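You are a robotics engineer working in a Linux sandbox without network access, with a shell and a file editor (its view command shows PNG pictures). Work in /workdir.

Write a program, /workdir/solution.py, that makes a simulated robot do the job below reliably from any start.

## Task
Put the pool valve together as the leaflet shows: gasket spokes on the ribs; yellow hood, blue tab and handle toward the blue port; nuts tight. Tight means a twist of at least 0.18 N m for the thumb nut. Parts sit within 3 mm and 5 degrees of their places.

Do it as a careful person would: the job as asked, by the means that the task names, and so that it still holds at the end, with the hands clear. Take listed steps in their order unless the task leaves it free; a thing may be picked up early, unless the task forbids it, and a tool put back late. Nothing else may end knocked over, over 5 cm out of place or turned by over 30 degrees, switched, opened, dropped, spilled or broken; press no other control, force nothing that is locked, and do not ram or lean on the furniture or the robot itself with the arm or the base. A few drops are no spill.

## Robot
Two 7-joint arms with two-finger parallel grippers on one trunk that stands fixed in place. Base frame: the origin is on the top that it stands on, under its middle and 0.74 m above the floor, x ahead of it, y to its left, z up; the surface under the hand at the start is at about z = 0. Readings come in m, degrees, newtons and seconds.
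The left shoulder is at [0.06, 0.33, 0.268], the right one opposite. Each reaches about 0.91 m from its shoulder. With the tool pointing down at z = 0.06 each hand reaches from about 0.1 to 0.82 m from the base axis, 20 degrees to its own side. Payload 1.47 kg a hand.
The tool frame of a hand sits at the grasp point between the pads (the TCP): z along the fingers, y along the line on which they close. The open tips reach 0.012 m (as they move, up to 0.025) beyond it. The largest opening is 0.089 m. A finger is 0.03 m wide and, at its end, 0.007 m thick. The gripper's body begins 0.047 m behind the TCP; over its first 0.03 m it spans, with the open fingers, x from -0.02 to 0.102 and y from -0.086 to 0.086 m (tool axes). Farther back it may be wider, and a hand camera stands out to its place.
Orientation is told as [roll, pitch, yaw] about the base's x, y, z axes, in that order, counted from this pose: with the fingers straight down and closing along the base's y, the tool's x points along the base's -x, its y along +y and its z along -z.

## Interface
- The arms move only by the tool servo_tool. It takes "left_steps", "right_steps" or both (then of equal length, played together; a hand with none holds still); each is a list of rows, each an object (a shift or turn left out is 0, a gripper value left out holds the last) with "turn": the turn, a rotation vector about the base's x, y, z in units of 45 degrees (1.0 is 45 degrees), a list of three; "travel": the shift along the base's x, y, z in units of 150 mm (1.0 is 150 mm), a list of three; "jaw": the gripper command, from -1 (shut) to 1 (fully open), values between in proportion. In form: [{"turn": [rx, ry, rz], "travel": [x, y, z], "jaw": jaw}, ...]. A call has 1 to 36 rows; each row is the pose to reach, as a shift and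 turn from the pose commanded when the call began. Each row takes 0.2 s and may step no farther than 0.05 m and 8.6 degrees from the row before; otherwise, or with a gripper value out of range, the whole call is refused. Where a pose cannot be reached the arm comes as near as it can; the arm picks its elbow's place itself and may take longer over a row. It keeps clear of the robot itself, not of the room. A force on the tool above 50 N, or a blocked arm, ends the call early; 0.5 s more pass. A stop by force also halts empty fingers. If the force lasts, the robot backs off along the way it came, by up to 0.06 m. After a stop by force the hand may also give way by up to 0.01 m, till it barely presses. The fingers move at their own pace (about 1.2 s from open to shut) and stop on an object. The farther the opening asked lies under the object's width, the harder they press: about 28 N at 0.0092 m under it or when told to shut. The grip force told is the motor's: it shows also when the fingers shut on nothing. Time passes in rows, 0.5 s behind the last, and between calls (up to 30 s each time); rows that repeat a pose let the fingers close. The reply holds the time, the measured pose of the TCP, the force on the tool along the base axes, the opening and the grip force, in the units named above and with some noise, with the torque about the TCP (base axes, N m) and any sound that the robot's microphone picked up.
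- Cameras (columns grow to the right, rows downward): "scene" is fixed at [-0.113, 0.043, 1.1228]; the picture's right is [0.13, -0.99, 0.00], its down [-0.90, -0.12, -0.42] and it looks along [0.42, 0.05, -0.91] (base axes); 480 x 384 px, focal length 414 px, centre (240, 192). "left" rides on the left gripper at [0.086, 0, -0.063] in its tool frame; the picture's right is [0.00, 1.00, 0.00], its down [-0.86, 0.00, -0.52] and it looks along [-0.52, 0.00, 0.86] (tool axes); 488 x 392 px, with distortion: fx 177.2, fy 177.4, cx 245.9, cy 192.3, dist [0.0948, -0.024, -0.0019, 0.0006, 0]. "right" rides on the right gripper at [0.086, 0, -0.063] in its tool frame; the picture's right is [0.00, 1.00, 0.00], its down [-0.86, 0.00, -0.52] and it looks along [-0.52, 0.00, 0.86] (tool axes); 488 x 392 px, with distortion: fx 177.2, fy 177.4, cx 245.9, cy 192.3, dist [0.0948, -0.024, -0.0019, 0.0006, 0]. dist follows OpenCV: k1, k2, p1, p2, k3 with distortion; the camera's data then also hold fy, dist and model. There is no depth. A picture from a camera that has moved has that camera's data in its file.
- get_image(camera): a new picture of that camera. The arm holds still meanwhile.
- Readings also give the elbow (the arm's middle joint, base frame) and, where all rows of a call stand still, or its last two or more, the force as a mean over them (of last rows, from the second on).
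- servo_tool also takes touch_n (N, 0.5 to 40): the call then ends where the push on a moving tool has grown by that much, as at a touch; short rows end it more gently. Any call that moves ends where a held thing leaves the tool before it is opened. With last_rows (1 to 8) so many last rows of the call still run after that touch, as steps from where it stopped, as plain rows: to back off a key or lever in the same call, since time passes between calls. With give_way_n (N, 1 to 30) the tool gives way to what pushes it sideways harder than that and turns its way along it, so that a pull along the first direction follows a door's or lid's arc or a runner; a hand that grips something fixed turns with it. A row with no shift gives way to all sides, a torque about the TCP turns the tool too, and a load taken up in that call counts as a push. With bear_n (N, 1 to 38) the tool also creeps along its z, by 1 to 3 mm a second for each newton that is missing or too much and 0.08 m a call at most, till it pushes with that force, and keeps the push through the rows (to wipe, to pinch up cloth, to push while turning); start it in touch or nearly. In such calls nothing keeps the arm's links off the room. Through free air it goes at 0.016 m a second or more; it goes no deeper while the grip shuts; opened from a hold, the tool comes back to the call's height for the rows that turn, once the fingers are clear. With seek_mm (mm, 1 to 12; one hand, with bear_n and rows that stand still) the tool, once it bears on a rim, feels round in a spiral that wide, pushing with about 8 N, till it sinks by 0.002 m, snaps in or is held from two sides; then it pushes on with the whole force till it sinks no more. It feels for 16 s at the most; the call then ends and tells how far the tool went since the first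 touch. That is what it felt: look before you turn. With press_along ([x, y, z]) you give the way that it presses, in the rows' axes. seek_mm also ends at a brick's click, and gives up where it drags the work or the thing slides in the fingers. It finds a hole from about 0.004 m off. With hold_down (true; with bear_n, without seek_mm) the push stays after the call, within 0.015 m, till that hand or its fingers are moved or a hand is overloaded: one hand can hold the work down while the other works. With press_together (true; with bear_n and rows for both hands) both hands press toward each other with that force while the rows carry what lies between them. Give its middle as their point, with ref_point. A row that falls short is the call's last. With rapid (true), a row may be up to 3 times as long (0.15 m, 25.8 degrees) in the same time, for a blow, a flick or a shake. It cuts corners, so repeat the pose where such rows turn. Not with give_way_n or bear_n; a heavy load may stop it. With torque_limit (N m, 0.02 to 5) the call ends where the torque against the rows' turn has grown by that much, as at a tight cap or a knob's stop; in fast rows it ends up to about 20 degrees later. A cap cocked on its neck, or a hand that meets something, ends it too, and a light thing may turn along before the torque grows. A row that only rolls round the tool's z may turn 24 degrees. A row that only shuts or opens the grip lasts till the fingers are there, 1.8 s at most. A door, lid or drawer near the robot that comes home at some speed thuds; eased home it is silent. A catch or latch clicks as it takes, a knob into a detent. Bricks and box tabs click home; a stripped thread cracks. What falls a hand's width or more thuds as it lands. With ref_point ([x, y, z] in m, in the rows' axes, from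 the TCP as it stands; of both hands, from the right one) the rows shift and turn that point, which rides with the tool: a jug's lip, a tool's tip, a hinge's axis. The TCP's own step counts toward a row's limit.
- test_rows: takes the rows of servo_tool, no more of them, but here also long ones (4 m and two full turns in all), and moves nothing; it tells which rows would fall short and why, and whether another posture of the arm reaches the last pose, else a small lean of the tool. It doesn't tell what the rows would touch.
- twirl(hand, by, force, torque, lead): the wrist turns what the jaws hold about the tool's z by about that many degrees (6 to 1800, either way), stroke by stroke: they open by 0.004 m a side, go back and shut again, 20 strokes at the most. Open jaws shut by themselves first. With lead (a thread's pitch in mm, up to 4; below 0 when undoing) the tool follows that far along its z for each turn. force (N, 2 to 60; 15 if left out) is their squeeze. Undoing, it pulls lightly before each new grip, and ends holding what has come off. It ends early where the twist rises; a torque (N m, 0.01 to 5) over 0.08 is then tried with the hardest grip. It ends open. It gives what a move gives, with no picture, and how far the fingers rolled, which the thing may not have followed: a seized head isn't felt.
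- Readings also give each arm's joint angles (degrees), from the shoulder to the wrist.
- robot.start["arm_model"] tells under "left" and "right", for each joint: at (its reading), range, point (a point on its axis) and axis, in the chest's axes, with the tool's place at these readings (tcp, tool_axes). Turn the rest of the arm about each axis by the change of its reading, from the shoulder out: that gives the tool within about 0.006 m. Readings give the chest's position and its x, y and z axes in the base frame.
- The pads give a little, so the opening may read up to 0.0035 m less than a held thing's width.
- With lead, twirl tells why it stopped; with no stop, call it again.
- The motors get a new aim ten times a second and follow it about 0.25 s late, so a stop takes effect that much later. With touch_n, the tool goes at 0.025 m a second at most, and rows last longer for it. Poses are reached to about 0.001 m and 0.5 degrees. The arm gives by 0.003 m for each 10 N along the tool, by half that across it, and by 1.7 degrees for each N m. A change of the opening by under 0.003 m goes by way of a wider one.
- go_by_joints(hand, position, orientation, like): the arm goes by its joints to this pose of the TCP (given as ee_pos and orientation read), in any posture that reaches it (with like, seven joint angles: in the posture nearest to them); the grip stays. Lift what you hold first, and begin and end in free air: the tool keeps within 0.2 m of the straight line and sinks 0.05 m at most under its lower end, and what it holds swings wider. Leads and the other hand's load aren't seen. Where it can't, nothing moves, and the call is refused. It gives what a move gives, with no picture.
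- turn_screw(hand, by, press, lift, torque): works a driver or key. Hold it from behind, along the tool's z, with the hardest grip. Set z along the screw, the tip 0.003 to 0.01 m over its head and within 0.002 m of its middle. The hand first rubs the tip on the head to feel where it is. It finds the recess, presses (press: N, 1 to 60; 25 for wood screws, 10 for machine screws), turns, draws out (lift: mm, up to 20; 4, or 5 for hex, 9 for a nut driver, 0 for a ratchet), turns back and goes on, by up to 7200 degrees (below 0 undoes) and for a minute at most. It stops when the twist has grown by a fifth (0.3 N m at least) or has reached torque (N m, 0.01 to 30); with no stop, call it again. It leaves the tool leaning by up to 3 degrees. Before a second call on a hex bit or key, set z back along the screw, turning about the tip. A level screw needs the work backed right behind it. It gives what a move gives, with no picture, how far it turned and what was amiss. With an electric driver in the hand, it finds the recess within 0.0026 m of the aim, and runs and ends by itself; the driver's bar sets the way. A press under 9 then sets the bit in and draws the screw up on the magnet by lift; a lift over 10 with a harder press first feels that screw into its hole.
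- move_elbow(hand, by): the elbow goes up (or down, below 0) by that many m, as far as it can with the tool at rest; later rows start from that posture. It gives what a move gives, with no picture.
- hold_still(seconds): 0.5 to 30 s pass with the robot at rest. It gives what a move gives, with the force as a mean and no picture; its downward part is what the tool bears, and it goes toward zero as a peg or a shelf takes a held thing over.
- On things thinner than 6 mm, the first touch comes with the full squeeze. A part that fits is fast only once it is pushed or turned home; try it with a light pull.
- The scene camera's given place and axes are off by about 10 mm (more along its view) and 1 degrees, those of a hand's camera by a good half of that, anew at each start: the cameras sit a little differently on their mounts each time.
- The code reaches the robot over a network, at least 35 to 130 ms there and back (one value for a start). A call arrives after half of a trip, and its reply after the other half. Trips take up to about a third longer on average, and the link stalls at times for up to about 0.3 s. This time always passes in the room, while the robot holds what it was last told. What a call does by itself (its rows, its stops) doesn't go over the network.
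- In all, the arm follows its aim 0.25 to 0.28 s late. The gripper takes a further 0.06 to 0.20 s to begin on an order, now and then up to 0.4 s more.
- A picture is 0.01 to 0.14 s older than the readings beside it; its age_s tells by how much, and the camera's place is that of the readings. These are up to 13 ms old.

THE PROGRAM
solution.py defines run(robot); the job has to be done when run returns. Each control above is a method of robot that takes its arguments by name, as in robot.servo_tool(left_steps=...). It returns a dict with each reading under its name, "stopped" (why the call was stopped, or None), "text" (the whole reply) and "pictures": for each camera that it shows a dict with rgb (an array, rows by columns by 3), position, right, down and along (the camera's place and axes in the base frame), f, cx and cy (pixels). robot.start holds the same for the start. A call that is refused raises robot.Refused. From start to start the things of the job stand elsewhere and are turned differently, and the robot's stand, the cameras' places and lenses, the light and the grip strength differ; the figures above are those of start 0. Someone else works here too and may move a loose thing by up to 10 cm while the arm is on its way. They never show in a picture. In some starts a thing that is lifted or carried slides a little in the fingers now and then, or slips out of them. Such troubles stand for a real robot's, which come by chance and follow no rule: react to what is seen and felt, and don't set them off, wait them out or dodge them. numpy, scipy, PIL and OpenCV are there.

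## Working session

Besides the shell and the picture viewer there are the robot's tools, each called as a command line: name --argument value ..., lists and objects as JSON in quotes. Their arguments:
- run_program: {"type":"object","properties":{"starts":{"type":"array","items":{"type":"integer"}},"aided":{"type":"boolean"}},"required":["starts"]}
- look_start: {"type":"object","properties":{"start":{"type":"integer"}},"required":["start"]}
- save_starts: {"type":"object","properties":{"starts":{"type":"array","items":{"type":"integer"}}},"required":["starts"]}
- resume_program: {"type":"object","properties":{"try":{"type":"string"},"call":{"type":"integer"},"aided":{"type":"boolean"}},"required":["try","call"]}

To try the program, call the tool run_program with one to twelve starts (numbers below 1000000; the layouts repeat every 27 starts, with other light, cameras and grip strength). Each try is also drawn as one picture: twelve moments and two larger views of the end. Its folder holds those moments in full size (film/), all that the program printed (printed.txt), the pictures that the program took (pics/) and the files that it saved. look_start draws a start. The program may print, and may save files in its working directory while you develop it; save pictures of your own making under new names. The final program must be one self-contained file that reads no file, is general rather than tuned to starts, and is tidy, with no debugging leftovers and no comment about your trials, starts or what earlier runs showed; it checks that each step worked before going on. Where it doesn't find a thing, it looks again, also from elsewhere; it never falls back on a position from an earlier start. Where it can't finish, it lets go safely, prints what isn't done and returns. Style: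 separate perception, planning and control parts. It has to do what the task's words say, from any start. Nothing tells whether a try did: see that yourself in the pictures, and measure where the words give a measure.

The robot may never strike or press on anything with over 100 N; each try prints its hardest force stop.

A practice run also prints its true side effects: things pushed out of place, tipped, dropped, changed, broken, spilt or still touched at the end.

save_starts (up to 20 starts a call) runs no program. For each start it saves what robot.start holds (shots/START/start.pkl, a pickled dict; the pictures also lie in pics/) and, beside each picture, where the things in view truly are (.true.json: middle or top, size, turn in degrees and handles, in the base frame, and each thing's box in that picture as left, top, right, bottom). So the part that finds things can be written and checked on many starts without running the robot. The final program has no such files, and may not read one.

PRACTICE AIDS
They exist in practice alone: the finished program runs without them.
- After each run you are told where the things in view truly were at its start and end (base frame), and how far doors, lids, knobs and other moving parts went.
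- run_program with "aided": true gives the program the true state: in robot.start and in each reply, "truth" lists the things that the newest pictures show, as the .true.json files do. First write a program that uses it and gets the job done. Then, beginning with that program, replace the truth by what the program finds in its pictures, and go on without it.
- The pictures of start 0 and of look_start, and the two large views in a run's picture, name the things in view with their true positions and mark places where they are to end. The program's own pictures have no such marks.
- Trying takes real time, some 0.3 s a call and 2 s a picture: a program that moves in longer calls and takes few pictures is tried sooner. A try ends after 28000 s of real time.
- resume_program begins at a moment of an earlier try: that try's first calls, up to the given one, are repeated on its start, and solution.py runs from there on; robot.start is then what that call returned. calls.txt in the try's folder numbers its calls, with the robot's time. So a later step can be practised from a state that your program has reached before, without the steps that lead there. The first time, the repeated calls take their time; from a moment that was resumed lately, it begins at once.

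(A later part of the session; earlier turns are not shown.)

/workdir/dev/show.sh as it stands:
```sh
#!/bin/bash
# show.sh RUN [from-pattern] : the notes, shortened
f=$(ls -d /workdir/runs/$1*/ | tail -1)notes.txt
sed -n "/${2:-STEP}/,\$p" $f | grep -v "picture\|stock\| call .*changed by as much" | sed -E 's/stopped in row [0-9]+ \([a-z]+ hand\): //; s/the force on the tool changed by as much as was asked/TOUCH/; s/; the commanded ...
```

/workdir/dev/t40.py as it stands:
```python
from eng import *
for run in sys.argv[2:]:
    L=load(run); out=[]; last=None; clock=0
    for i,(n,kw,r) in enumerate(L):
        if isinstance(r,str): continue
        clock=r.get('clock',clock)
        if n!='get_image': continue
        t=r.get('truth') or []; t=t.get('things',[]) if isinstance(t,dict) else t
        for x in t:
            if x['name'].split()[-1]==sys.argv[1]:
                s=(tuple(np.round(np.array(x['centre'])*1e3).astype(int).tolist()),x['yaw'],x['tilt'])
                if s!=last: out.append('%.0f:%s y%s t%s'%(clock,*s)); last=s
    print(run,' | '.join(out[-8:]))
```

run_program --starts '[124,125,126,127,128,129,130,131,132,135,136,137]' --aided true

```text
start 124: the program ran to its end; ended at 895 s after 457 calls; force stops 0; side effects: none; picture: runs/032_start124/film.png
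truly, at the start (base frame, m): spoked gasket middle [0.473, 0.28, 0.004], turned 88.0 degrees; valve rotor middle [0.343, 0.556, 0.052], turned 110.0 degrees; thrust washer middle [0.484, 0.116, 0.003], turned -38.0 degrees; valve spring middle [0.537, 0.434, 0.012], turned 43.0 degrees; valve cover middle [0.31, -0.089, 0.021], turned 67.0 degrees; valve handle middle [0.486, -0.063, 0.03], turned -76.0 degrees; handle pin middle [0.442, -0.265, 0.018], turned -71.0 degrees; thumb nut middle [0.26, -0.451, 0.009], turned -18.0 degrees; thumb nut middle [0.359, -0.381, 0.009], turned 111.0 degrees; thumb nut middle [0.644, -0.156, 0.009], turned 166.0 degrees; thumb nut middle [0.218, -0.295, 0.009], turned -117.0 degrees; pin holder middle [0.442, -0.265, 0.009], turned -71.0 degrees; handle rest middle [0.476, -0.019, 0.017], turned -76.0 degrees
truly, at the end (base frame, m): valve rotor middle [0.341, 0.1, 0.097], turned -90.0 degrees; valve cover middle [0.341, 0.091, 0.106], turned -90.0 degrees; valve handle middle [0.341, 0.054, 0.123], turned -90.0 degrees; handle pin middle [0.336, 0.1, 0.139], turned -90.0 degrees; thumb nut middle [0.287, 0.047, 0.101], turned 50.0 degrees; thumb nut middle [0.393, 0.153, 0.101], turned 141.0 degrees; thumb nut middle [0.393, 0.047, 0.101], turned -80.0 degrees; thumb nut middle [0.287, 0.153, 0.101], turned -76.0 degrees; handle rest middle [0.476, -0.019, 0.017], turned -76.0 degrees; gasket rest middle [0.34, 0.31, 0.006], turned -90.0 degrees; leaflet middle [0.665, 0.108, 0.133], turned -85.0 degrees
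The valve is assembled.
END clock 895 real 1258

start 125: the program ran to its end; ended at 1002 s after 501 calls; force stops 0; side effects: none; picture: runs/032_start125/film.png
truly, at the start (base frame, m): spoked gasket middle [0.489, 0.346, 0.004], turned 0.0 degrees; valve rotor middle [0.261, 0.579, 0.052], turned -146.0 degrees; thrust washer middle [0.473, 0.513, 0.003], turned 67.0 degrees; valve spring middle [0.49, 0.19, 0.012], turned -68.0 degrees; valve cover middle [0.288, -0.043, 0.021], turned 74.0 degrees; valve handle middle [0.559, 0.049, 0.013], turned 93.0 degrees; handle pin middle [0.556, -0.15, 0.018], turned -69.0 degrees; thumb nut middle [0.217, 0.189, 0.009], turned -170.0 degrees; thumb nut middle [0.158, -0.252, 0.009], turned 103.0 degrees; thumb nut middle [0.484, 0.105, 0.009], turned 68.0 degrees; thumb nut middle [0.567, -0.069, 0.009], turned 167.0 degrees; leaflet middle [0.682, 0.189, 0.133], turned -89.0 degrees; gasket rest middle [0.34, 0.41, 0.006], turned -90.0 degrees; handle rest middle [0.48, 0.026, 0.017], turned -90.0 degrees; pin holder middle [0.556, -0.15, 0.009], turned -69.0 degrees
truly, at the end (base frame, m): valve rotor middle [0.341, 0.2, 0.097], turned -90.0 degrees; valve cover middle [0.341, 0.191, 0.106], turned -90.0 degrees; valve handle middle [0.341, 0.155, 0.123], turned -90.0 degrees; handle pin middle [0.336, 0.201, 0.138], turned -90.0 degrees; thumb nut middle [0.287, 0.253, 0.101], turned 8.0 degrees; thumb nut middle [0.287, 0.147, 0.101], turned 129.0 degrees; thumb nut middle [0.393, 0.147, 0.101], turned 43.0 degrees; thumb nut middle [0.393, 0.253, 0.101], turned -175.0 degrees; gasket rest middle [0.34, 0.41, 0.006], turned -90.0 degrees; handle rest middle [0.48, 0.026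, 0.017], turned -90.0 degrees; leaflet middle [0.682, 0.189, 0.133], turned -89.0 degrees
Setback: the fingers missed the nut.
Setback: the pin did not go in.
The valve is assembled.
END clock 1002 real 1481

start 126: the program ran to its end; ended at 1000 s after 524 calls; force stops 0; side effects: none; picture: runs/032_start126/film.png
truly, at the start (base frame, m): spoked gasket middle [0.441, 0.271, 0.011], turned 17.0 degrees; valve rotor middle [0.236, 0.476, 0.054], turned -64.0 degrees; thrust washer middle [0.448, 0.226, 0.016], turned 107.0 degrees; valve spring middle [0.19, 0.175, 0.012], turned -93.0 degrees; valve cover middle [0.271, -0.325, 0.021], turned -24.0 degrees; valve handle middle [0.368, -0.096, 0.03], turned -88.0 degrees; handle pin middle [0.449, -0.247, 0.018], turned -126.0 degrees; thumb nut middle [0.45, -0.16, 0.009], turned -13.0 degrees; thumb nut middle [0.492, -0.069, 0.009], turned -94.0 degrees; thumb nut middle [0.15, -0.101, 0.009], turned 99.0 degrees; thumb nut middle [0.543, -0.383, 0.009], turned 156.0 degrees; pin holder middle [0.449, -0.247, 0.009], turned -126.0 degrees; handle rest middle [0.367, -0.05, 0.017], turned -88.0 degrees; leaflet middle [0.672, 0.116, 0.133], turned -89.0 degrees; gasket rest middle [0.34, 0.31, 0.006], turned -90.0 degrees
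truly, at the end (base frame, m): valve rotor middle [0.341, 0.1, 0.097], turned -90.0 degrees; valve cover middle [0.341, 0.092, 0.106], turned -90.0 degrees; valve handle middle [0.342, 0.055, 0.123], turned -90.0 degrees; handle pin middle [0.336, 0.101, 0.138], turned -89.0 degrees; thumb nut middle [0.393, 0.153, 0.101], turned -39.0 degrees; thumb nut middle [0.393, 0.047, 0.101], turned -97.0 degrees; thumb nut middle [0.287, 0.153, 0.101], turned 91.0 degrees; thumb nut middle [0.287, 0.047, 0.101], turned -164.0 degrees; handle rest middle [0.367, -0.05, 0.017], turned -88.0 degrees; gasket rest middle [0.34, 0.31, 0.006], turned -90.0 degrees; leaflet middle [0.672, 0.116, 0.133], turned -89.0 degrees
Setback: the nut slipped out of the fingers.
Setback: the nut did not go in.
The valve is assembled.
END clock 1000 real 1444

start 127: the program ran to its end; ended at 987 s after 496 calls; force stops 0; side effects: none; picture: runs/032_start127/film.png
truly, at the start (base frame, m): spoked gasket middle [0.431, 0.304, 0.004], turned 66.0 degrees; valve rotor middle [0.238, 0.606, 0.052], turned 91.0 degrees; thrust washer middle [0.466, 0.057, 0.003], turned -141.0 degrees; valve spring middle [0.557, 0.411, 0.012], turned 41.0 degrees; valve cover middle [0.215, -0.082, 0.021], turned 92.0 degrees; valve handle middle [0.521, -0.13, 0.013], turned -45.0 degrees; handle pin middle [0.372, -0.204, 0.018], turned -101.0 degrees; thumb nut middle [0.157, 0.072, 0.009], turned 172.0 degrees; thumb nut middle [0.281, -0.217, 0.009], turned -39.0 degrees; thumb nut middle [0.286, -0.271, 0.009], turned 103.0 degrees; thumb nut middle [0.434, -0.292, 0.009], turned -9.0 degrees; pin holder middle [0.372, -0.204, 0.009], turned -101.0 degrees; handle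 rest middle [0.43, -0.024, 0.017], turned -90.0 degrees; leaflet middle [0.631, 0.143, 0.133], turned -88.0 degrees
truly, at the end (base frame, m): valve rotor middle [0.291, 0.15, 0.097], turned -90.0 degrees; valve cover middle [0.29, 0.141, 0.106], turned -89.0 degrees; valve handle middle [0.291, 0.104, 0.123], turned -90.0 degrees; handle pin middle [0.286, 0.15, 0.138], turned -89.0 degrees; thumb nut middle [0.343, 0.097, 0.101], turned 117.0 degrees; thumb nut middle [0.237, 0.203, 0.101], turned -38.0 degrees; thumb nut middle [0.343, 0.203, 0.101], turned 123.0 degrees; thumb nut middle [0.237, 0.097, 0.101], turned 42.0 degrees; gasket rest middle [0.29, 0.36, 0.006], turned -90.0 degrees; handle rest middle [0.43, -0.024, 0.017], turned -90.0 degrees; leaflet middle [0.631, 0.143, 0.133], turned -88.0 degrees
Setback: the fingers missed the washer.
The valve is assembled.
END clock 987 real 1413

start 128: the program ran to its end; ended at 256 s after 142 calls; force stops 0; side effects: none; picture: runs/032_start128/film.png
truly, at the start (base frame, m): spoked gasket middle [0.444, 0.313, 0.004], turned -89.0 degrees; valve rotor middle [0.227, 0.399, 0.052], turned -169.0 degrees; thrust washer middle [0.238, 0.253, 0.003], turned 125.0 degrees; valve spring middle [0.464, 0.43, 0.012], turned -68.0 degrees; valve cover middle [0.211, 0.037, 0.021], turned 65.0 degrees; valve handle middle [0.643, -0.171, 0.013], turned 123.0 degrees; handle pin middle [0.512, -0.093, 0.018], turned -111.0 degrees; thumb nut middle [0.413, -0.082, 0.009], turned 63.0 degrees; thumb nut middle [0.399, -0.307, 0.009], turned 147.0 degrees; thumb nut middle [0.274, -0.161, 0.009], turned -128.0 degrees; thumb nut middle [0.13, -0.221, 0.009], turned -55.0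 degrees; leaflet middle [0.634, 0.227, 0.133], turned -88.0 degrees; gasket rest middle [0.34, 0.41, 0.006], turned -90.0 degrees; pin holder middle [0.512, -0.093, 0.009], turned -111.0 degrees; handle rest middle [0.48, 0.026, 0.017], turned -90.0 degrees; rotor rest middle [0.34, 0.56, 0.011], turned -90.0 degrees
truly, at the end (base frame, m): spoked gasket middle [0.385, 0.239, 0.103], turned -168.0 degrees; valve rotor middle [0.227, 0.399, 0.052], turned -169.0 degrees; thrust washer middle [0.238, 0.253, 0.003], turned 125.0 degrees; valve spring middle [0.464, 0.43, 0.012], turned -68.0 degrees; valve cover middle [0.211, 0.037, 0.021], turned 65.0 degrees; valve handle middle [0.643, -0.171, 0.013], turned 123.0 degrees; handle pin middle [0.512, -0.093, 0.018], turned -111.0 degrees; thumb nut middle [0.413, -0.082, 0.009], turned 63.0 degrees; thumb nut middle [0.399, -0.307, 0.009], turned 147.0 degrees; thumb nut middle [0.274, -0.161, 0.009], turned -128.0 degrees; thumb nut middle [0.13, -0.221, 0.009], turned -55.0 degrees; leaflet middle [0.634, 0.227, 0.133], turned -88.0 degrees; gasket rest middle [0.34, 0.41, 0.006], turned -90.0 degrees; handle rest middle [0.48, 0.026, 0.017], turned -90.0 degrees; pin holder middle [0.512, -0.093, 0.009], turned -111.0 degrees
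Setback: the gasket slipped out of the fingers.
Stopped: the gasket is nowhere to be seen. Not fitted: gasket, rotor, washer, spring, cover, nut, nut, nut, nut, handle, pin.
END clock 256 real 338

start 129: the program ran to its end; ended at 986 s after 508 calls; force stops 0; side effects: none; picture: runs/032_start129/film.png
truly, at the start (base frame, m): spoked gasket middle [0.282, 0.331, 0.016], turned -35.0 degrees; valve rotor middle [0.421, 0.563, 0.052], turned -127.0 degrees; thrust washer middle [0.108, 0.118, 0.003], turned 86.0 degrees; valve spring middle [0.423, 0.33, 0.012], turned 24.0 degrees; valve cover middle [0.295, -0.047, 0.021], turned 94.0 degrees; valve handle middle [0.484, -0.132, 0.013], turned 175.0 degrees; handle pin middle [0.418, -0.217, 0.018], turned -107.0 degrees; thumb nut middle [0.166, -0.151, 0.009], turned -172.0 degrees; thumb nut middle [0.396, -0.288, 0.009], turned -121.0 degrees; thumb nut middle [0.427, 0.157, 0.009], turned 118.0 degrees; thumb nut middle [0.22, -0.303, 0.009], turned 19.0 degrees; pin holder middle [0.418, -0.217, 0.009], turned -107.0 degrees; handle rest middle [0.43, -0.024, 0.017], turned -90.0 degrees; leaflet middle [0.61, 0.193, 0.133], turned -98.0 degrees
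truly, at the end (base frame, m): valve rotor middle [0.291, 0.15, 0.097], turned -91.0 degrees; valve cover middle [0.29, 0.142, 0.106], turned -90.0 degrees; valve handle middle [0.29, 0.105, 0.123], turned -91.0 degrees; handle pin middle [0.286, 0.151, 0.138], turned -90.0 degrees; thumb nut middle [0.237, 0.203, 0.101], turned 78.0 degrees; thumb nut middle [0.343, 0.203, 0.101], turned -102.0 degrees; thumb nut middle [0.343, 0.097, 0.101], turned 55.0 degrees; thumb nut middle [0.237, 0.097, 0.101], turned -65.0 degrees; handle rest middle [0.43, -0.024, 0.017], turned -90.0 degrees; gasket rest middle [0.285, 0.376, 0.006], turned -98.0 degrees; leaflet middle [0.61, 0.193, 0.133], turned -98.0 degrees
Setback: the fingers missed the washer.
Setback: the left arm has no clear way.
Setback: the left arm has no clear way.
Setback: the left arm has no clear way.
Setback: the left arm has no clear way.
Setback: the left arm has no clear way.
The valve is assembled.
END clock 986 real 1405

start 130: the program ran to its end; ended at 1080 s after 596 calls; force stops 0; side effects: none; picture: runs/032_start130/film.png
truly, at the start (base frame, m): spoked gasket middle [0.492, 0.206, 0.004], turned -84.0 degrees; valve rotor middle [0.464, 0.529, 0.055], turned 161.0 degrees; thrust washer middle [0.459, 0.132, 0.003], turned -76.0 degrees; valve spring middle [0.541, 0.305, 0.012], turned 138.0 degrees; valve cover middle [0.218, -0.023, 0.021], turned 96.0 degrees; valve handle middle [0.48, 0.008, 0.013], turned 116.0 degrees; handle pin middle [0.453, -0.319, 0.018], turned -66.0 degrees; thumb nut middle [0.387, -0.179, 0.009], turned -73.0 degrees; thumb nut middle [0.195, -0.23, 0.009], turned 12.0 degrees; thumb nut middle [0.525, -0.233, 0.009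], turned -85.0 degrees; thumb nut middle [0.378, -0.257, 0.009], turned 93.0 degrees; handle rest middle [0.48, -0.074, 0.017], turned -90.0 degrees; gasket rest middle [0.34, 0.31, 0.006], turned -90.0 degrees; leaflet middle [0.687, 0.099, 0.133], turned -91.0 degrees; pin holder middle [0.453, -0.319, 0.009], turned -66.0 degrees
truly, at the end (base frame, m): valve rotor middle [0.34, 0.101, 0.097], turned -90.0 degrees; valve cover middle [0.339, 0.092, 0.106], turned -90.0 degrees; valve handle middle [0.341, 0.055, 0.123], turned -90.0 degrees; handle pin middle [0.335, 0.101, 0.139], turned -90.0 degrees; thumb nut middle [0.393, 0.047, 0.101], turned -94.0 degrees; thumb nut middle [0.287, 0.153, 0.101], turned -76.0 degrees; thumb nut middle [0.393, 0.153, 0.101], turned -81.0 degrees; thumb nut middle [0.287, 0.047, 0.101], turned 88.0 degrees; gasket rest middle [0.34, 0.31, 0.006], turned -90.0 degrees; handle rest middle [0.48, -0.074, 0.017], turned -90.0 degrees; leaflet middle [0.687, 0.099, 0.133], turned -91.0 degrees
Setback: the rotor did not go in.
Setback: the washer slipped out of the fingers.
Setback: the nut slipped out of the fingers.
Setback: the nut slipped out of the fingers.
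Setback: the handle did not go in.
The valve is assembled.
END clock 1080 real 1614

start 131: the program ran to its end; ended at 931 s after 499 calls; force stops 0; side effects: none; picture: runs/032_start131/film.png
truly, at the start (base frame, m): spoked gasket middle [0.502, 0.357, 0.004], turned -84.0 degrees; valve rotor middle [0.249, 0.401, 0.052], turned -75.0 degrees; thrust washer middle [0.144, 0.018, 0.003], turned -29.0 degrees; valve spring middle [0.457, 0.145, 0.012], turned -83.0 degrees; valve cover middle [0.335, -0.235, 0.021], turned 90.0 degrees; valve handle middle [0.098, -0.16, 0.013], turned 89.0 degrees; handle pin middle [0.395, -0.401, 0.018], turned -107.0 degrees; thumb nut middle [0.325, -0.413, 0.009], turned 69.0 degrees; thumb nut middle [0.573, -0.308, 0.009], turned -32.0 degrees; thumb nut middle [0.315, -0.484, 0.009], turned -90.0 degrees; thumb nut middle [0.458, -0.245, 0.009], turned -28.0 degrees; pin holder middle [0.395, -0.401, 0.009], turned -107.0 degrees; leaflet middle [0.687, -0.052, 0.133], turned -89.0 degrees; handle rest middle [0.48, -0.174, 0.017], turned -90.0 degrees; gasket rest middle [0.34, 0.21, 0.006], turned -90.0 degrees
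truly, at the end (base frame, m): valve rotor middle [0.341, 0.0, 0.097], turned -90.0 degrees; valve cover middle [0.34, -0.008, 0.106], turned -90.0 degrees; valve handle middle [0.341, -0.046, 0.123], turned -90.0 degrees; handle pin middle [0.336, 0.0, 0.138], turned -91.0 degrees; thumb nut middle [0.393, 0.053, 0.101], turned 121.0 degrees; thumb nut middle [0.287, 0.053, 0.101], turned 7.0 degrees; thumb nut middle [0.287, -0.053, 0.101], turned -45.0 degrees; thumb nut middle [0.393, -0.053, 0.101], turned -22.0 degrees; gasket rest middle [0.34, 0.21, 0.006], turned -90.0 degrees; handle rest middle [0.48, -0.174, 0.017], turned -90.0 degrees; leaflet middle [0.687, -0.052, 0.133], turned -89.0 degrees
Setback: the fingers missed the spring.
Setback: the nut did not go in.
The valve is assembled.
END clock 930 real 1363

start 132: the program ran to its end; ended at 959 s after 505 calls; force stops 0; side effects: none; picture: runs/032_start132/film.png
truly, at the start (base frame, m): spoked gasket middle [0.321, 0.28, 0.016], turned -108.0 degrees; valve rotor middle [0.504, 0.219, 0.052], turned -63.0 degrees; thrust washer middle [0.457, 0.508, 0.003], turned 70.0 degrees; valve spring middle [0.517, 0.349, 0.012], turned 42.0 degrees; valve cover middle [0.217, -0.135, 0.021], turned -177.0 degrees; valve handle middle [0.504, -0.012, 0.03], turned -58.0 degrees; handle pin middle [0.5, -0.27, 0.018], turned -94.0 degrees; thumb nut middle [0.4, -0.362, 0.009], turned 177.0 degrees; thumb nut middle [0.394, -0.174, 0.009], turned 173.0 degrees; thumb nut middle [0.488, -0.343, 0.009], turned -2.0 degrees; thumb nut middle [0.24, -0.282, 0.009], turned -156.0 degrees; gasket rest middle [0.334, 0.32, 0.006], turned -105.0 degrees; handle rest middle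 [0.479, 0.027, 0.017], turned -58.0 degrees; leaflet middle [0.689, 0.141, 0.133], turned -92.0 degrees; rotor rest middle [0.34, 0.46, 0.011], turned -90.0 degrees; pin holder middle [0.5, -0.27, 0.009], turned -94.0 degrees
truly, at the end (base frame, m): valve rotor middle [0.341, 0.1, 0.097], turned -91.0 degrees; valve cover middle [0.34, 0.092, 0.106], turned -91.0 degrees; valve handle middle [0.341, 0.054, 0.123], turned -91.0 degrees; handle pin middle [0.336, 0.101, 0.138], turned -91.0 degrees; thumb nut middle [0.287, 0.047, 0.101], turned -128.0 degrees; thumb nut middle [0.393, 0.047, 0.101], turned 164.0 degrees; thumb nut middle [0.393, 0.153, 0.101], turned 34.0 degrees; thumb nut middle [0.287, 0.153, 0.101], turned 144.0 degrees; handle rest middle [0.479, 0.027, 0.017], turned -58.0 degrees; gasket rest middle [0.334, 0.32, 0.006], turned -105.0 degrees; leaflet middle [0.689, 0.141, 0.133], turned -92.0 degrees
Setback: the nut slipped out of the fingers.
The valve is assembled.
END clock 959 real 1353

start 135: the program ran to its end; ended at 914 s after 458 calls; force stops 0; side effects: none; picture: runs/032_start135/film.png
truly, at the start (base frame, m): spoked gasket middle [0.263, 0.294, 0.016], turned -37.0 degrees; valve rotor middle [0.213, 0.503, 0.052], turned 79.0 degrees; thrust washer middle [0.22, 0.024, 0.003], turned 65.0 degrees; valve spring middle [0.468, 0.414, 0.012], turned 89.0 degrees; valve cover middle [0.236, -0.152, 0.021], turned 110.0 degrees; valve handle middle [0.47, 0.216, 0.013], turned -53.0 degrees; handle pin middle [0.429, -0.166, 0.018], turned -118.0 degrees; thumb nut middle [0.409, -0.441, 0.009], turned -94.0 degrees; thumb nut middle [0.525, -0.242, 0.009], turned 28.0 degrees; thumb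 nut middle [0.442, -0.358, 0.009], turned 146.0 degrees; thumb nut middle [0.291, -0.344, 0.009], turned -170.0 degrees; pin holder middle [0.429, -0.166, 0.009], turned -118.0 degrees; handle rest middle [0.48, -0.074, 0.017], turned -90.0 degrees; leaflet middle [0.676, 0.046, 0.133], turned -86.0 degrees; gasket rest middle [0.304, 0.317, 0.006], turned -112.0 degrees
truly, at the end (base frame, m): valve rotor middle [0.341, 0.1, 0.097], turned -91.0 degrees; valve cover middle [0.34, 0.092, 0.106], turned -90.0 degrees; valve handle middle [0.341, 0.054, 0.123], turned -91.0 degrees; handle pin middle [0.336, 0.1, 0.138], turned -91.0 degrees; thumb nut middle [0.287, 0.047, 0.101], turned -37.0 degrees; thumb nut middle [0.393, 0.047, 0.101], turned 52.0 degrees; thumb nut middle [0.393, 0.153, 0.101], turned -176.0 degrees; thumb nut middle [0.287, 0.153, 0.101], turned -128.0 degrees; handle rest middle [0.48, -0.074, 0.017], turned -90.0 degrees; gasket rest middle [0.304, 0.317, 0.006], turned -112.0 degrees; leaflet middle [0.676, 0.046, 0.133], turned -86.0 degrees; pin holder middle [0.429, -0.167, 0.009], turned -121.0 degrees
The valve is assembled.
END clock 914 real 1325

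start 136: the program ran to its end; ended at 956 s after 481 calls; force stops 0; side effects: none; picture: runs/032_start136/film.png
truly, at the start (base frame, m): spoked gasket middle [0.478, 0.114, 0.004], turned -43.0 degrees; valve rotor middle [0.369, 0.273, 0.055], turned 73.0 degrees; thrust washer middle [0.324, 0.485, 0.003], turned -4.0 degrees; valve spring middle [0.562, 0.316, 0.012], turned 75.0 degrees; valve cover middle [0.195, -0.125, 0.021], turned -102.0 degrees; valve handle middle [0.467, -0.255, 0.013], turned -10.0 degrees; handle pin middle [0.467, -0.371, 0.018], turned -69.0 degrees; thumb nut middle [0.334, -0.488, 0.009], turned -87.0 degrees; thumb nut middle [0.335, -0.37, 0.009], turned -143.0 degrees; thumb nut middle [0.565, -0.349, 0.009], turned 38.0 degrees; thumb nut middle [0.272, -0.348, 0.009], turned 37.0 degrees; handle rest middle [0.48, -0.174, 0.017], turned -90.0 degrees; pin holder middle [0.467, -0.371, 0.009], turned -69.0 degrees; gasket rest middle [0.34, 0.21, 0.006], turned -90.0 degrees; leaflet middle [0.686, -0.05, 0.133], turned -90.0 degrees; rotor rest middle [0.34, 0.36, 0.011], turned -90.0 degrees
truly, at the end (base frame, m): valve rotor middle [0.341, 0.0, 0.097], turned -90.0 degrees; valve cover middle [0.341, -0.008, 0.106], turned -90.0 degrees; valve handle middle [0.341, -0.046, 0.123], turned -90.0 degrees; handle pin middle [0.336, -0.001, 0.138], turned -91.0 degrees; thumb nut middle [0.287, -0.053, 0.101], turned -41.0 degrees; thumb nut middle [0.287, 0.053, 0.101], turned -80.0 degrees; thumb nut middle [0.393, 0.053, 0.101], turned 58.0 degrees; thumb nut middle [0.393, -0.053, 0.101], turned 34.0 degrees; gasket rest middle [0.34, 0.21, 0.006], turned -90.0 degrees; handle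 rest middle [0.48, -0.174, 0.017], turned -90.0 degrees; leaflet middle [0.686, -0.05, 0.133], turned -90.0 degrees
Setback: the washer slipped out of the fingers.
Setback: the fingers missed the nut.
The valve is assembled.
END clock 956 real 1354

start 137: the program ran to its end; ended at 1017 s after 537 calls; force stops 0; side effects: none; picture: runs/032_start137/film.png
truly, at the start (base frame, m): spoked gasket middle [0.177, 0.148, 0.004], turned -147.0 degrees; valve rotor middle [0.233, 0.416, 0.052], turned -131.0 degrees; thrust washer middle [0.52, 0.24, 0.003], turned 132.0 degrees; valve spring middle [0.422, 0.104, 0.012], turned 114.0 degrees; valve cover middle [0.16, -0.135, 0.021], turned -84.0 degrees; valve handle middle [0.414, -0.081, 0.03], turned -113.0 degrees; handle pin middle [0.319, -0.271, 0.018], turned -59.0 degrees; thumb nut middle [0.275, -0.404, 0.009], turned -88.0 degrees; thumb nut middle [0.397, -0.429, 0.009], turned 121.0 degrees; thumb nut middle [0.201, -0.463, 0.009], turned 141.0 degrees; thumb nut middle [0.159, -0.529, 0.009], turned -114.0 degrees; handle rest middle [0.432, -0.039, 0.017], turned -113.0 degrees; leaflet middle [0.613, -0.044, 0.133], turned -89.0 degrees; gasket rest middle [0.29, 0.21, 0.006], turned -90.0 degrees
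truly, at the end (base frame, m): valve rotor middle [0.291, 0.0, 0.097], turned -90.0 degrees; valve cover middle [0.29, -0.007, 0.106], turned -90.0 degrees; valve handle middle [0.291, -0.046, 0.123], turned -90.0 degrees; handle pin middle [0.286, 0.0, 0.138], turned -91.0 degrees; thumb nut middle [0.343, -0.053, 0.101], turned -54.0 degrees; thumb nut middle [0.237, 0.053, 0.101], turned -172.0 degrees; thumb nut middle [0.343, 0.053, 0.101], turned -153.0 degrees; thumb nut middle [0.237, -0.053, 0.101], turned -19.0 degrees; handle rest middle [0.432, -0.039, 0.017], turned -113.0 degrees; gasket rest middle [0.29, 0.21, 0.006], turned -90.0 degrees; leaflet middle [0.613, -0.044, 0.133], turned -89.0 degrees; pin holder middle [0.318, -0.271, 0.009], turned -59.0 degrees; rotor rest middle [0.291, 0.334, 0.011], turned -69.0 degrees
Setback: the washer slipped out of the fingers.
Setback: the fingers missed the washer.
Setback: the fingers missed the washer.
The valve is assembled.
END clock 1017 real 1445
```

```bash
cd /workdir; W=200 bash dev/show.sh 032_start128 "STEP 0" "settled" | head -70; OPENBLAS_NUM_THREADS=1 python3 dev/t40.py gasket 032_start128; ls runs/032_start128/pics | tail -40 | head -12
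```

```text
 69.4 STEP 0 gasket after call 40 
 69.4 choose gasket (443.5 313.1 0.3 y30.9 t0.3) to_seat 1.924 left (443.1 343.3 26.3 y90.9 t179.7) | err [-0.5 0.2 0.3] true y-89 t0
 94.0 travel left (443.1 343.6 106.3 y145.9 t179.7) [0.0024 0.349 ] [-8. -5. 6. 145. 2. 40. 142.] [-2. -5. -0. 145. 0. 40. 143.] 
 97.3 travel left (443.1 343.6 96.3 y90.9 t179.7) [0.0014 0.2215] [-5. -4. 3. 145. 0. 38. 88.] [-2. -4. -0. 145. 0. 38. 88.] 
 98.4 track gasket 0.8146 (444.7 313.4 -0.8 y30.9 t0.3) 2 | err [0.7 0.5 -0.8] true y-89 t0
 105.3 at grip [0.4297 -0.0318 0.2842] 
 106.5 clasp gasket 0.0071 0.0071 [-0.19 0.01 -0.06] 
 111.8 call 53 servo_tool the held thing left the tool [] 
 111.8 SETBACK the gasket slipped out of the fingers 
 116.8 travel left (363.9 195.9 225.4 y-80.8 t170.0) [0.0012 0.2928] [31. -31. -11. 147. 3. 59. -61.] [20. -31. -1. 147. 10. 59. -67.] 
 121.7 travel left (376.3 228.5 225.4 y39.2 t170.0) [0.0006 0.107 ] [0. -33. 20. 148. 3. 59. 56.] [22. -31. 1. 147. -10. 59. 67.] 
 122.8 find gasket [0.3607 0.2158 0.1427] 0.0307 (394.1 252.1 98.2 y43.8 t1.9) | err [9. 13. -0.8] true y-168 t30
 129.8 travel left (341.9 179.9 225.4 y-84.9 t170.0) [0.0013 0.1404] [34. -35. -10. 149. 4. 60. -62.] [24. -34. -1. 149. 9. 60. -67.] 
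 134.8 travel left (356.6 211.5 225.4 y35.1 t170.0) [0.0004 0.1738] [3. -37. 21. 150. 5. 60. 54.] [26. -34. 1. 149. -10. 60. 67.] 
 135.8 find gasket [0.3401 0.1999 -0. ] 0.128 (421.0 263.2 -1.0 y1.2 t4.6) | err [36. 23.9 -100. ] true y-168 t30
 140.1 travel left (453.6 170.2 165.4 y-79.8 t170.0) [0.0008 0.2692] [22. -7. -3. 137. 12. 46. -69.] [19. -7. -0. 137. 12. 46. -69.] 
 145.4 travel left (465.4 203.0 165.4 y40.2 t170.0) [0.0018 0.3902] [9. -7. 12. 138. -11. 45. 68.] [20. -7. 0. 137. -12. 46. 69.] 
 146.5 find gasket [0.45 0.19 0. ] 0 (390.0 390.0 0.0 y0.0 t0.0) | err [5. 151. -99.] true y-168 t30
 150.4 travel left (219.5 117.1 148.5 y-75.0 t170.0) [0.0012 0.4186] [42. -28. 13. 155. 3. 62. -23.] [55. -27. 0. 155. -4. 62. -17.] 
 154.1 travel left (272.9 170.4 148.5 y-15.0 t170.0) [0.0003 0.4652] [24. -27. 9. 155. 8. 62. 13.] [35. -27. -0. 155. 4. 62. 17.] 
 155.2 find gasket [0.2 0.19 0. ] 0 
 158.3 travel left (463.5 398.0 165.4 y-48.0 t170.0) [0.0041 0.3435] [13. -11. -26. 140. 6. 45. -64.] [-13. -10. -1. 140. 12. 46. -69.] 
 164.2 travel left (456.2 432.2 165.4 y72.0 t170.0) [0.0031 0.5281] [-6. -10. -4. 140. -14. 46. 70.] [-11. -10. 1. 140. -12. 46. 69.] 
 165.2 find gasket [0.45 0.413 0. ] 0 
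 168.7 travel left (275.5 413.9 148.5 y0.7 t170.0) [0.0018 0.4916] [2. -38. -20. 160. -16. 66. -5.] [-19. -36. 0. 161. -3. 65. -16.] 
 172.2 travel left (236.9 478.8 148.5 y60.7 t170.0) [0.001 0.2344] [-20. -39. -23. 160. -11. 66. 29.] [-42. -36. -0. 161. 3. 65. 16.] 
 173.3 find gasket [0.2 0.413 0. ] 0 
 176.3 travel left (395.0 389.0 560.0 y10.0 t175.0) [0.0022 0.2236] [4. -14. -10. 74. -3. 114. 3.] [-10. -14. 0. 75. -0. 114. 0.] 
 179.7 travel right (468.6 -40.8 165.4 y-22.7 t170.0) [0.0014 0.3003] [0. 9. 40. 120. -20. 50. 74.] [39. 7. -0. 121. -12. 48. 69.] 
 184.6 travel right (447.4 -13.0 165.4 y97.3 t170.0) [0.0012 0.2558] [-24. 13. 63. 122. -4. 47. -57.] [36. 7. 0. 121. 12. 48. -69.] 
 185.7 find gasket [0.45 -0.033 0. ] 0 
 189.1 travel right (220.1 -31.3 165.4 y4.8 t170.0) [0.0003 0.4013] [1. -52. 62. 150. 43. 60. 26.] [65. -25. 1. 153. -11. 47. 69.] 
 195.2 travel right (188.5 -16.4 165.4 y124.8 t170.0) [0.0009 0.0996] [63. -25. 0. 153. 12. 47. -69.] [64. -25. -1. 153. 11. 47. -69.] 
 196.2 find gasket [0.2 -0.033 0. ] 0 
 200.5 travel right (394.9 -389.1 560.0 y-10.0 t175.0) [0.0017 0.2236] [16. -15. -18. 75. -6. 114. 6.] [-10. -14. 0. 75. 0. 114. -0.] 
 203.7 travel left (468.7 628.5 165.4 y-21.9 t170.0) [0.0036 0.3329] [-11. 8. -30. 120. 17. 50. -73.] [-40. 8. 0. 120. 12. 48. -69.] 
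 208.6 travel left (447.2 655.9 165.4 y98.1 t170.0) [0.0013 0.2209] [9. 12. -47. 120. -0. 48. 60.] [-37. 8. -0. 120. -12. 48. 69.] 
 209.7 find gasket [0.45 0.636 0. ] 0 
 212.9 travel left (220.1 637.9 165.4 y5.4 t170.0) [0.0013 0.2083] [-9. -40. -57. 150. -31. 52. -36.] [-66. -23. -1. 152. 11. 47. -69.] 
 219.2 travel left (188.3 652.4 165.4 y125.4 t170.0) [0.0017 0.3941] [-64. -23. 0. 152. -12. 47. 69.] [-65. -23. 1. 152. -11. 47. 69.] 
 220.2 find gasket [0.2 0.636 0. ] 0 
 224.1 travel left (395.0 389.0 560.0 y10.0 t175.0) [0.0027 0.2377] [-27. -14. 12. 75. 4. 114. -3.] [-10. -14. 0. 75. -0. 114. 0.] 
 226.9 travel right (463.2 -271.3 165.4 y-49.3 t170.0) [0.0014 0.4734] [18. -11. -6. 140. -14. 46. 70.] [11. -10. 1. 140. -12. 46. 69.] 
 231.8 travel right (456.6 -237.0 165.4 y70.7 t170.0) [0.0016 0.1833] [35. -12. -26. 140. 5. 45. -64.] [10. -10. -1. 140. 12. 46. -69.] 
 232.9 find gasket [0.45 -0.256 0. ] 0 
 235.8 travel right (275.4 -258.8 148.5 y-2.1 t170.0) [0.0017 0.3593] [19. -37. -4. 162. 1. 65. 17.] [16. -37. -0. 161. 3. 65. 16.] 
 239.3 travel right (240.2 -192.1 148.5 y57.9 t170.0) [0.0014 0.3123] [40. -36. 0. 161. -3. 65. -16.] [40. -37. 0. 161. -3. 65. -16.] 
 240.4 find gasket [0.2 -0.256 0. ] 0 
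 243.4 travel right (394.9 -389.1 560.0 y-10.0 t175.0) [0.0007 0.3812] [15. -15. -18. 75. -5. 114. 5.] [-10. -14. 0. 75. 0. 114. -0.] 
 246.6 travel left (351.0 179.9 225.4 y-84.2 t170.0) [0.002 0.3897] [2. -34. 18. 147. 21. 63. -77.] [23. -32. -1. 148. 10. 60. -67.] 
 251.6 travel left (365.4 211.7 225.4 y35.8 t170.0) [0.0024 0.3016] [-29. -49. 47. 147. 29. 66. 33.] [25. -32. 1. 148. -10. 60. 67.] 
 252.6 find gasket [0.349 0.2 0.0528] 0.1259 (361.4 300.9 -0.8 y43.4 t4.1) | err [-23.4 62. -99.8] true y-168 t30
 252.6 Traceback (most recent call last):
 File "solution.py", line 2250, in run
 fitter.assemble()
 ~~~~~~~~~~~~~~~^^
 File "solution.py", line 2223, in assemble
 self.advance(seat)
 ~~~~~~~~~~~~^^^^^^
 File "solution.py", line 2332, in _advance_saving
 _advance(F, seat)
 ~~~~~~~~^^^^^^^^^
 File "solution.py", line 2197, in advance
 self.recover()
 ~~~~~~~~~~~~^^
 File "solution.py", line 2182, in recover
 self.place.find(thing.kind.name, [thing.middle])
 ~~~~~~~~~~~~~~~^^^^^^^^^^^^^^^^^^^^^^^^^^^^^^^^^
 File "solution.py", line 1840, in find
 raise Unfinished(f"the {name} is nowhere to be seen")
032_start128 6:(444, 313, 4) y-89.0 t0 | 118:(385, 239, 103) y-168.0 t30
095_left.json
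095_left.png
098_left.json
098_left.png
102_left.json
102_left.png
105_left.json
105_left.png
109_left.json
109_left.png
112_left.json
112_left.png
```

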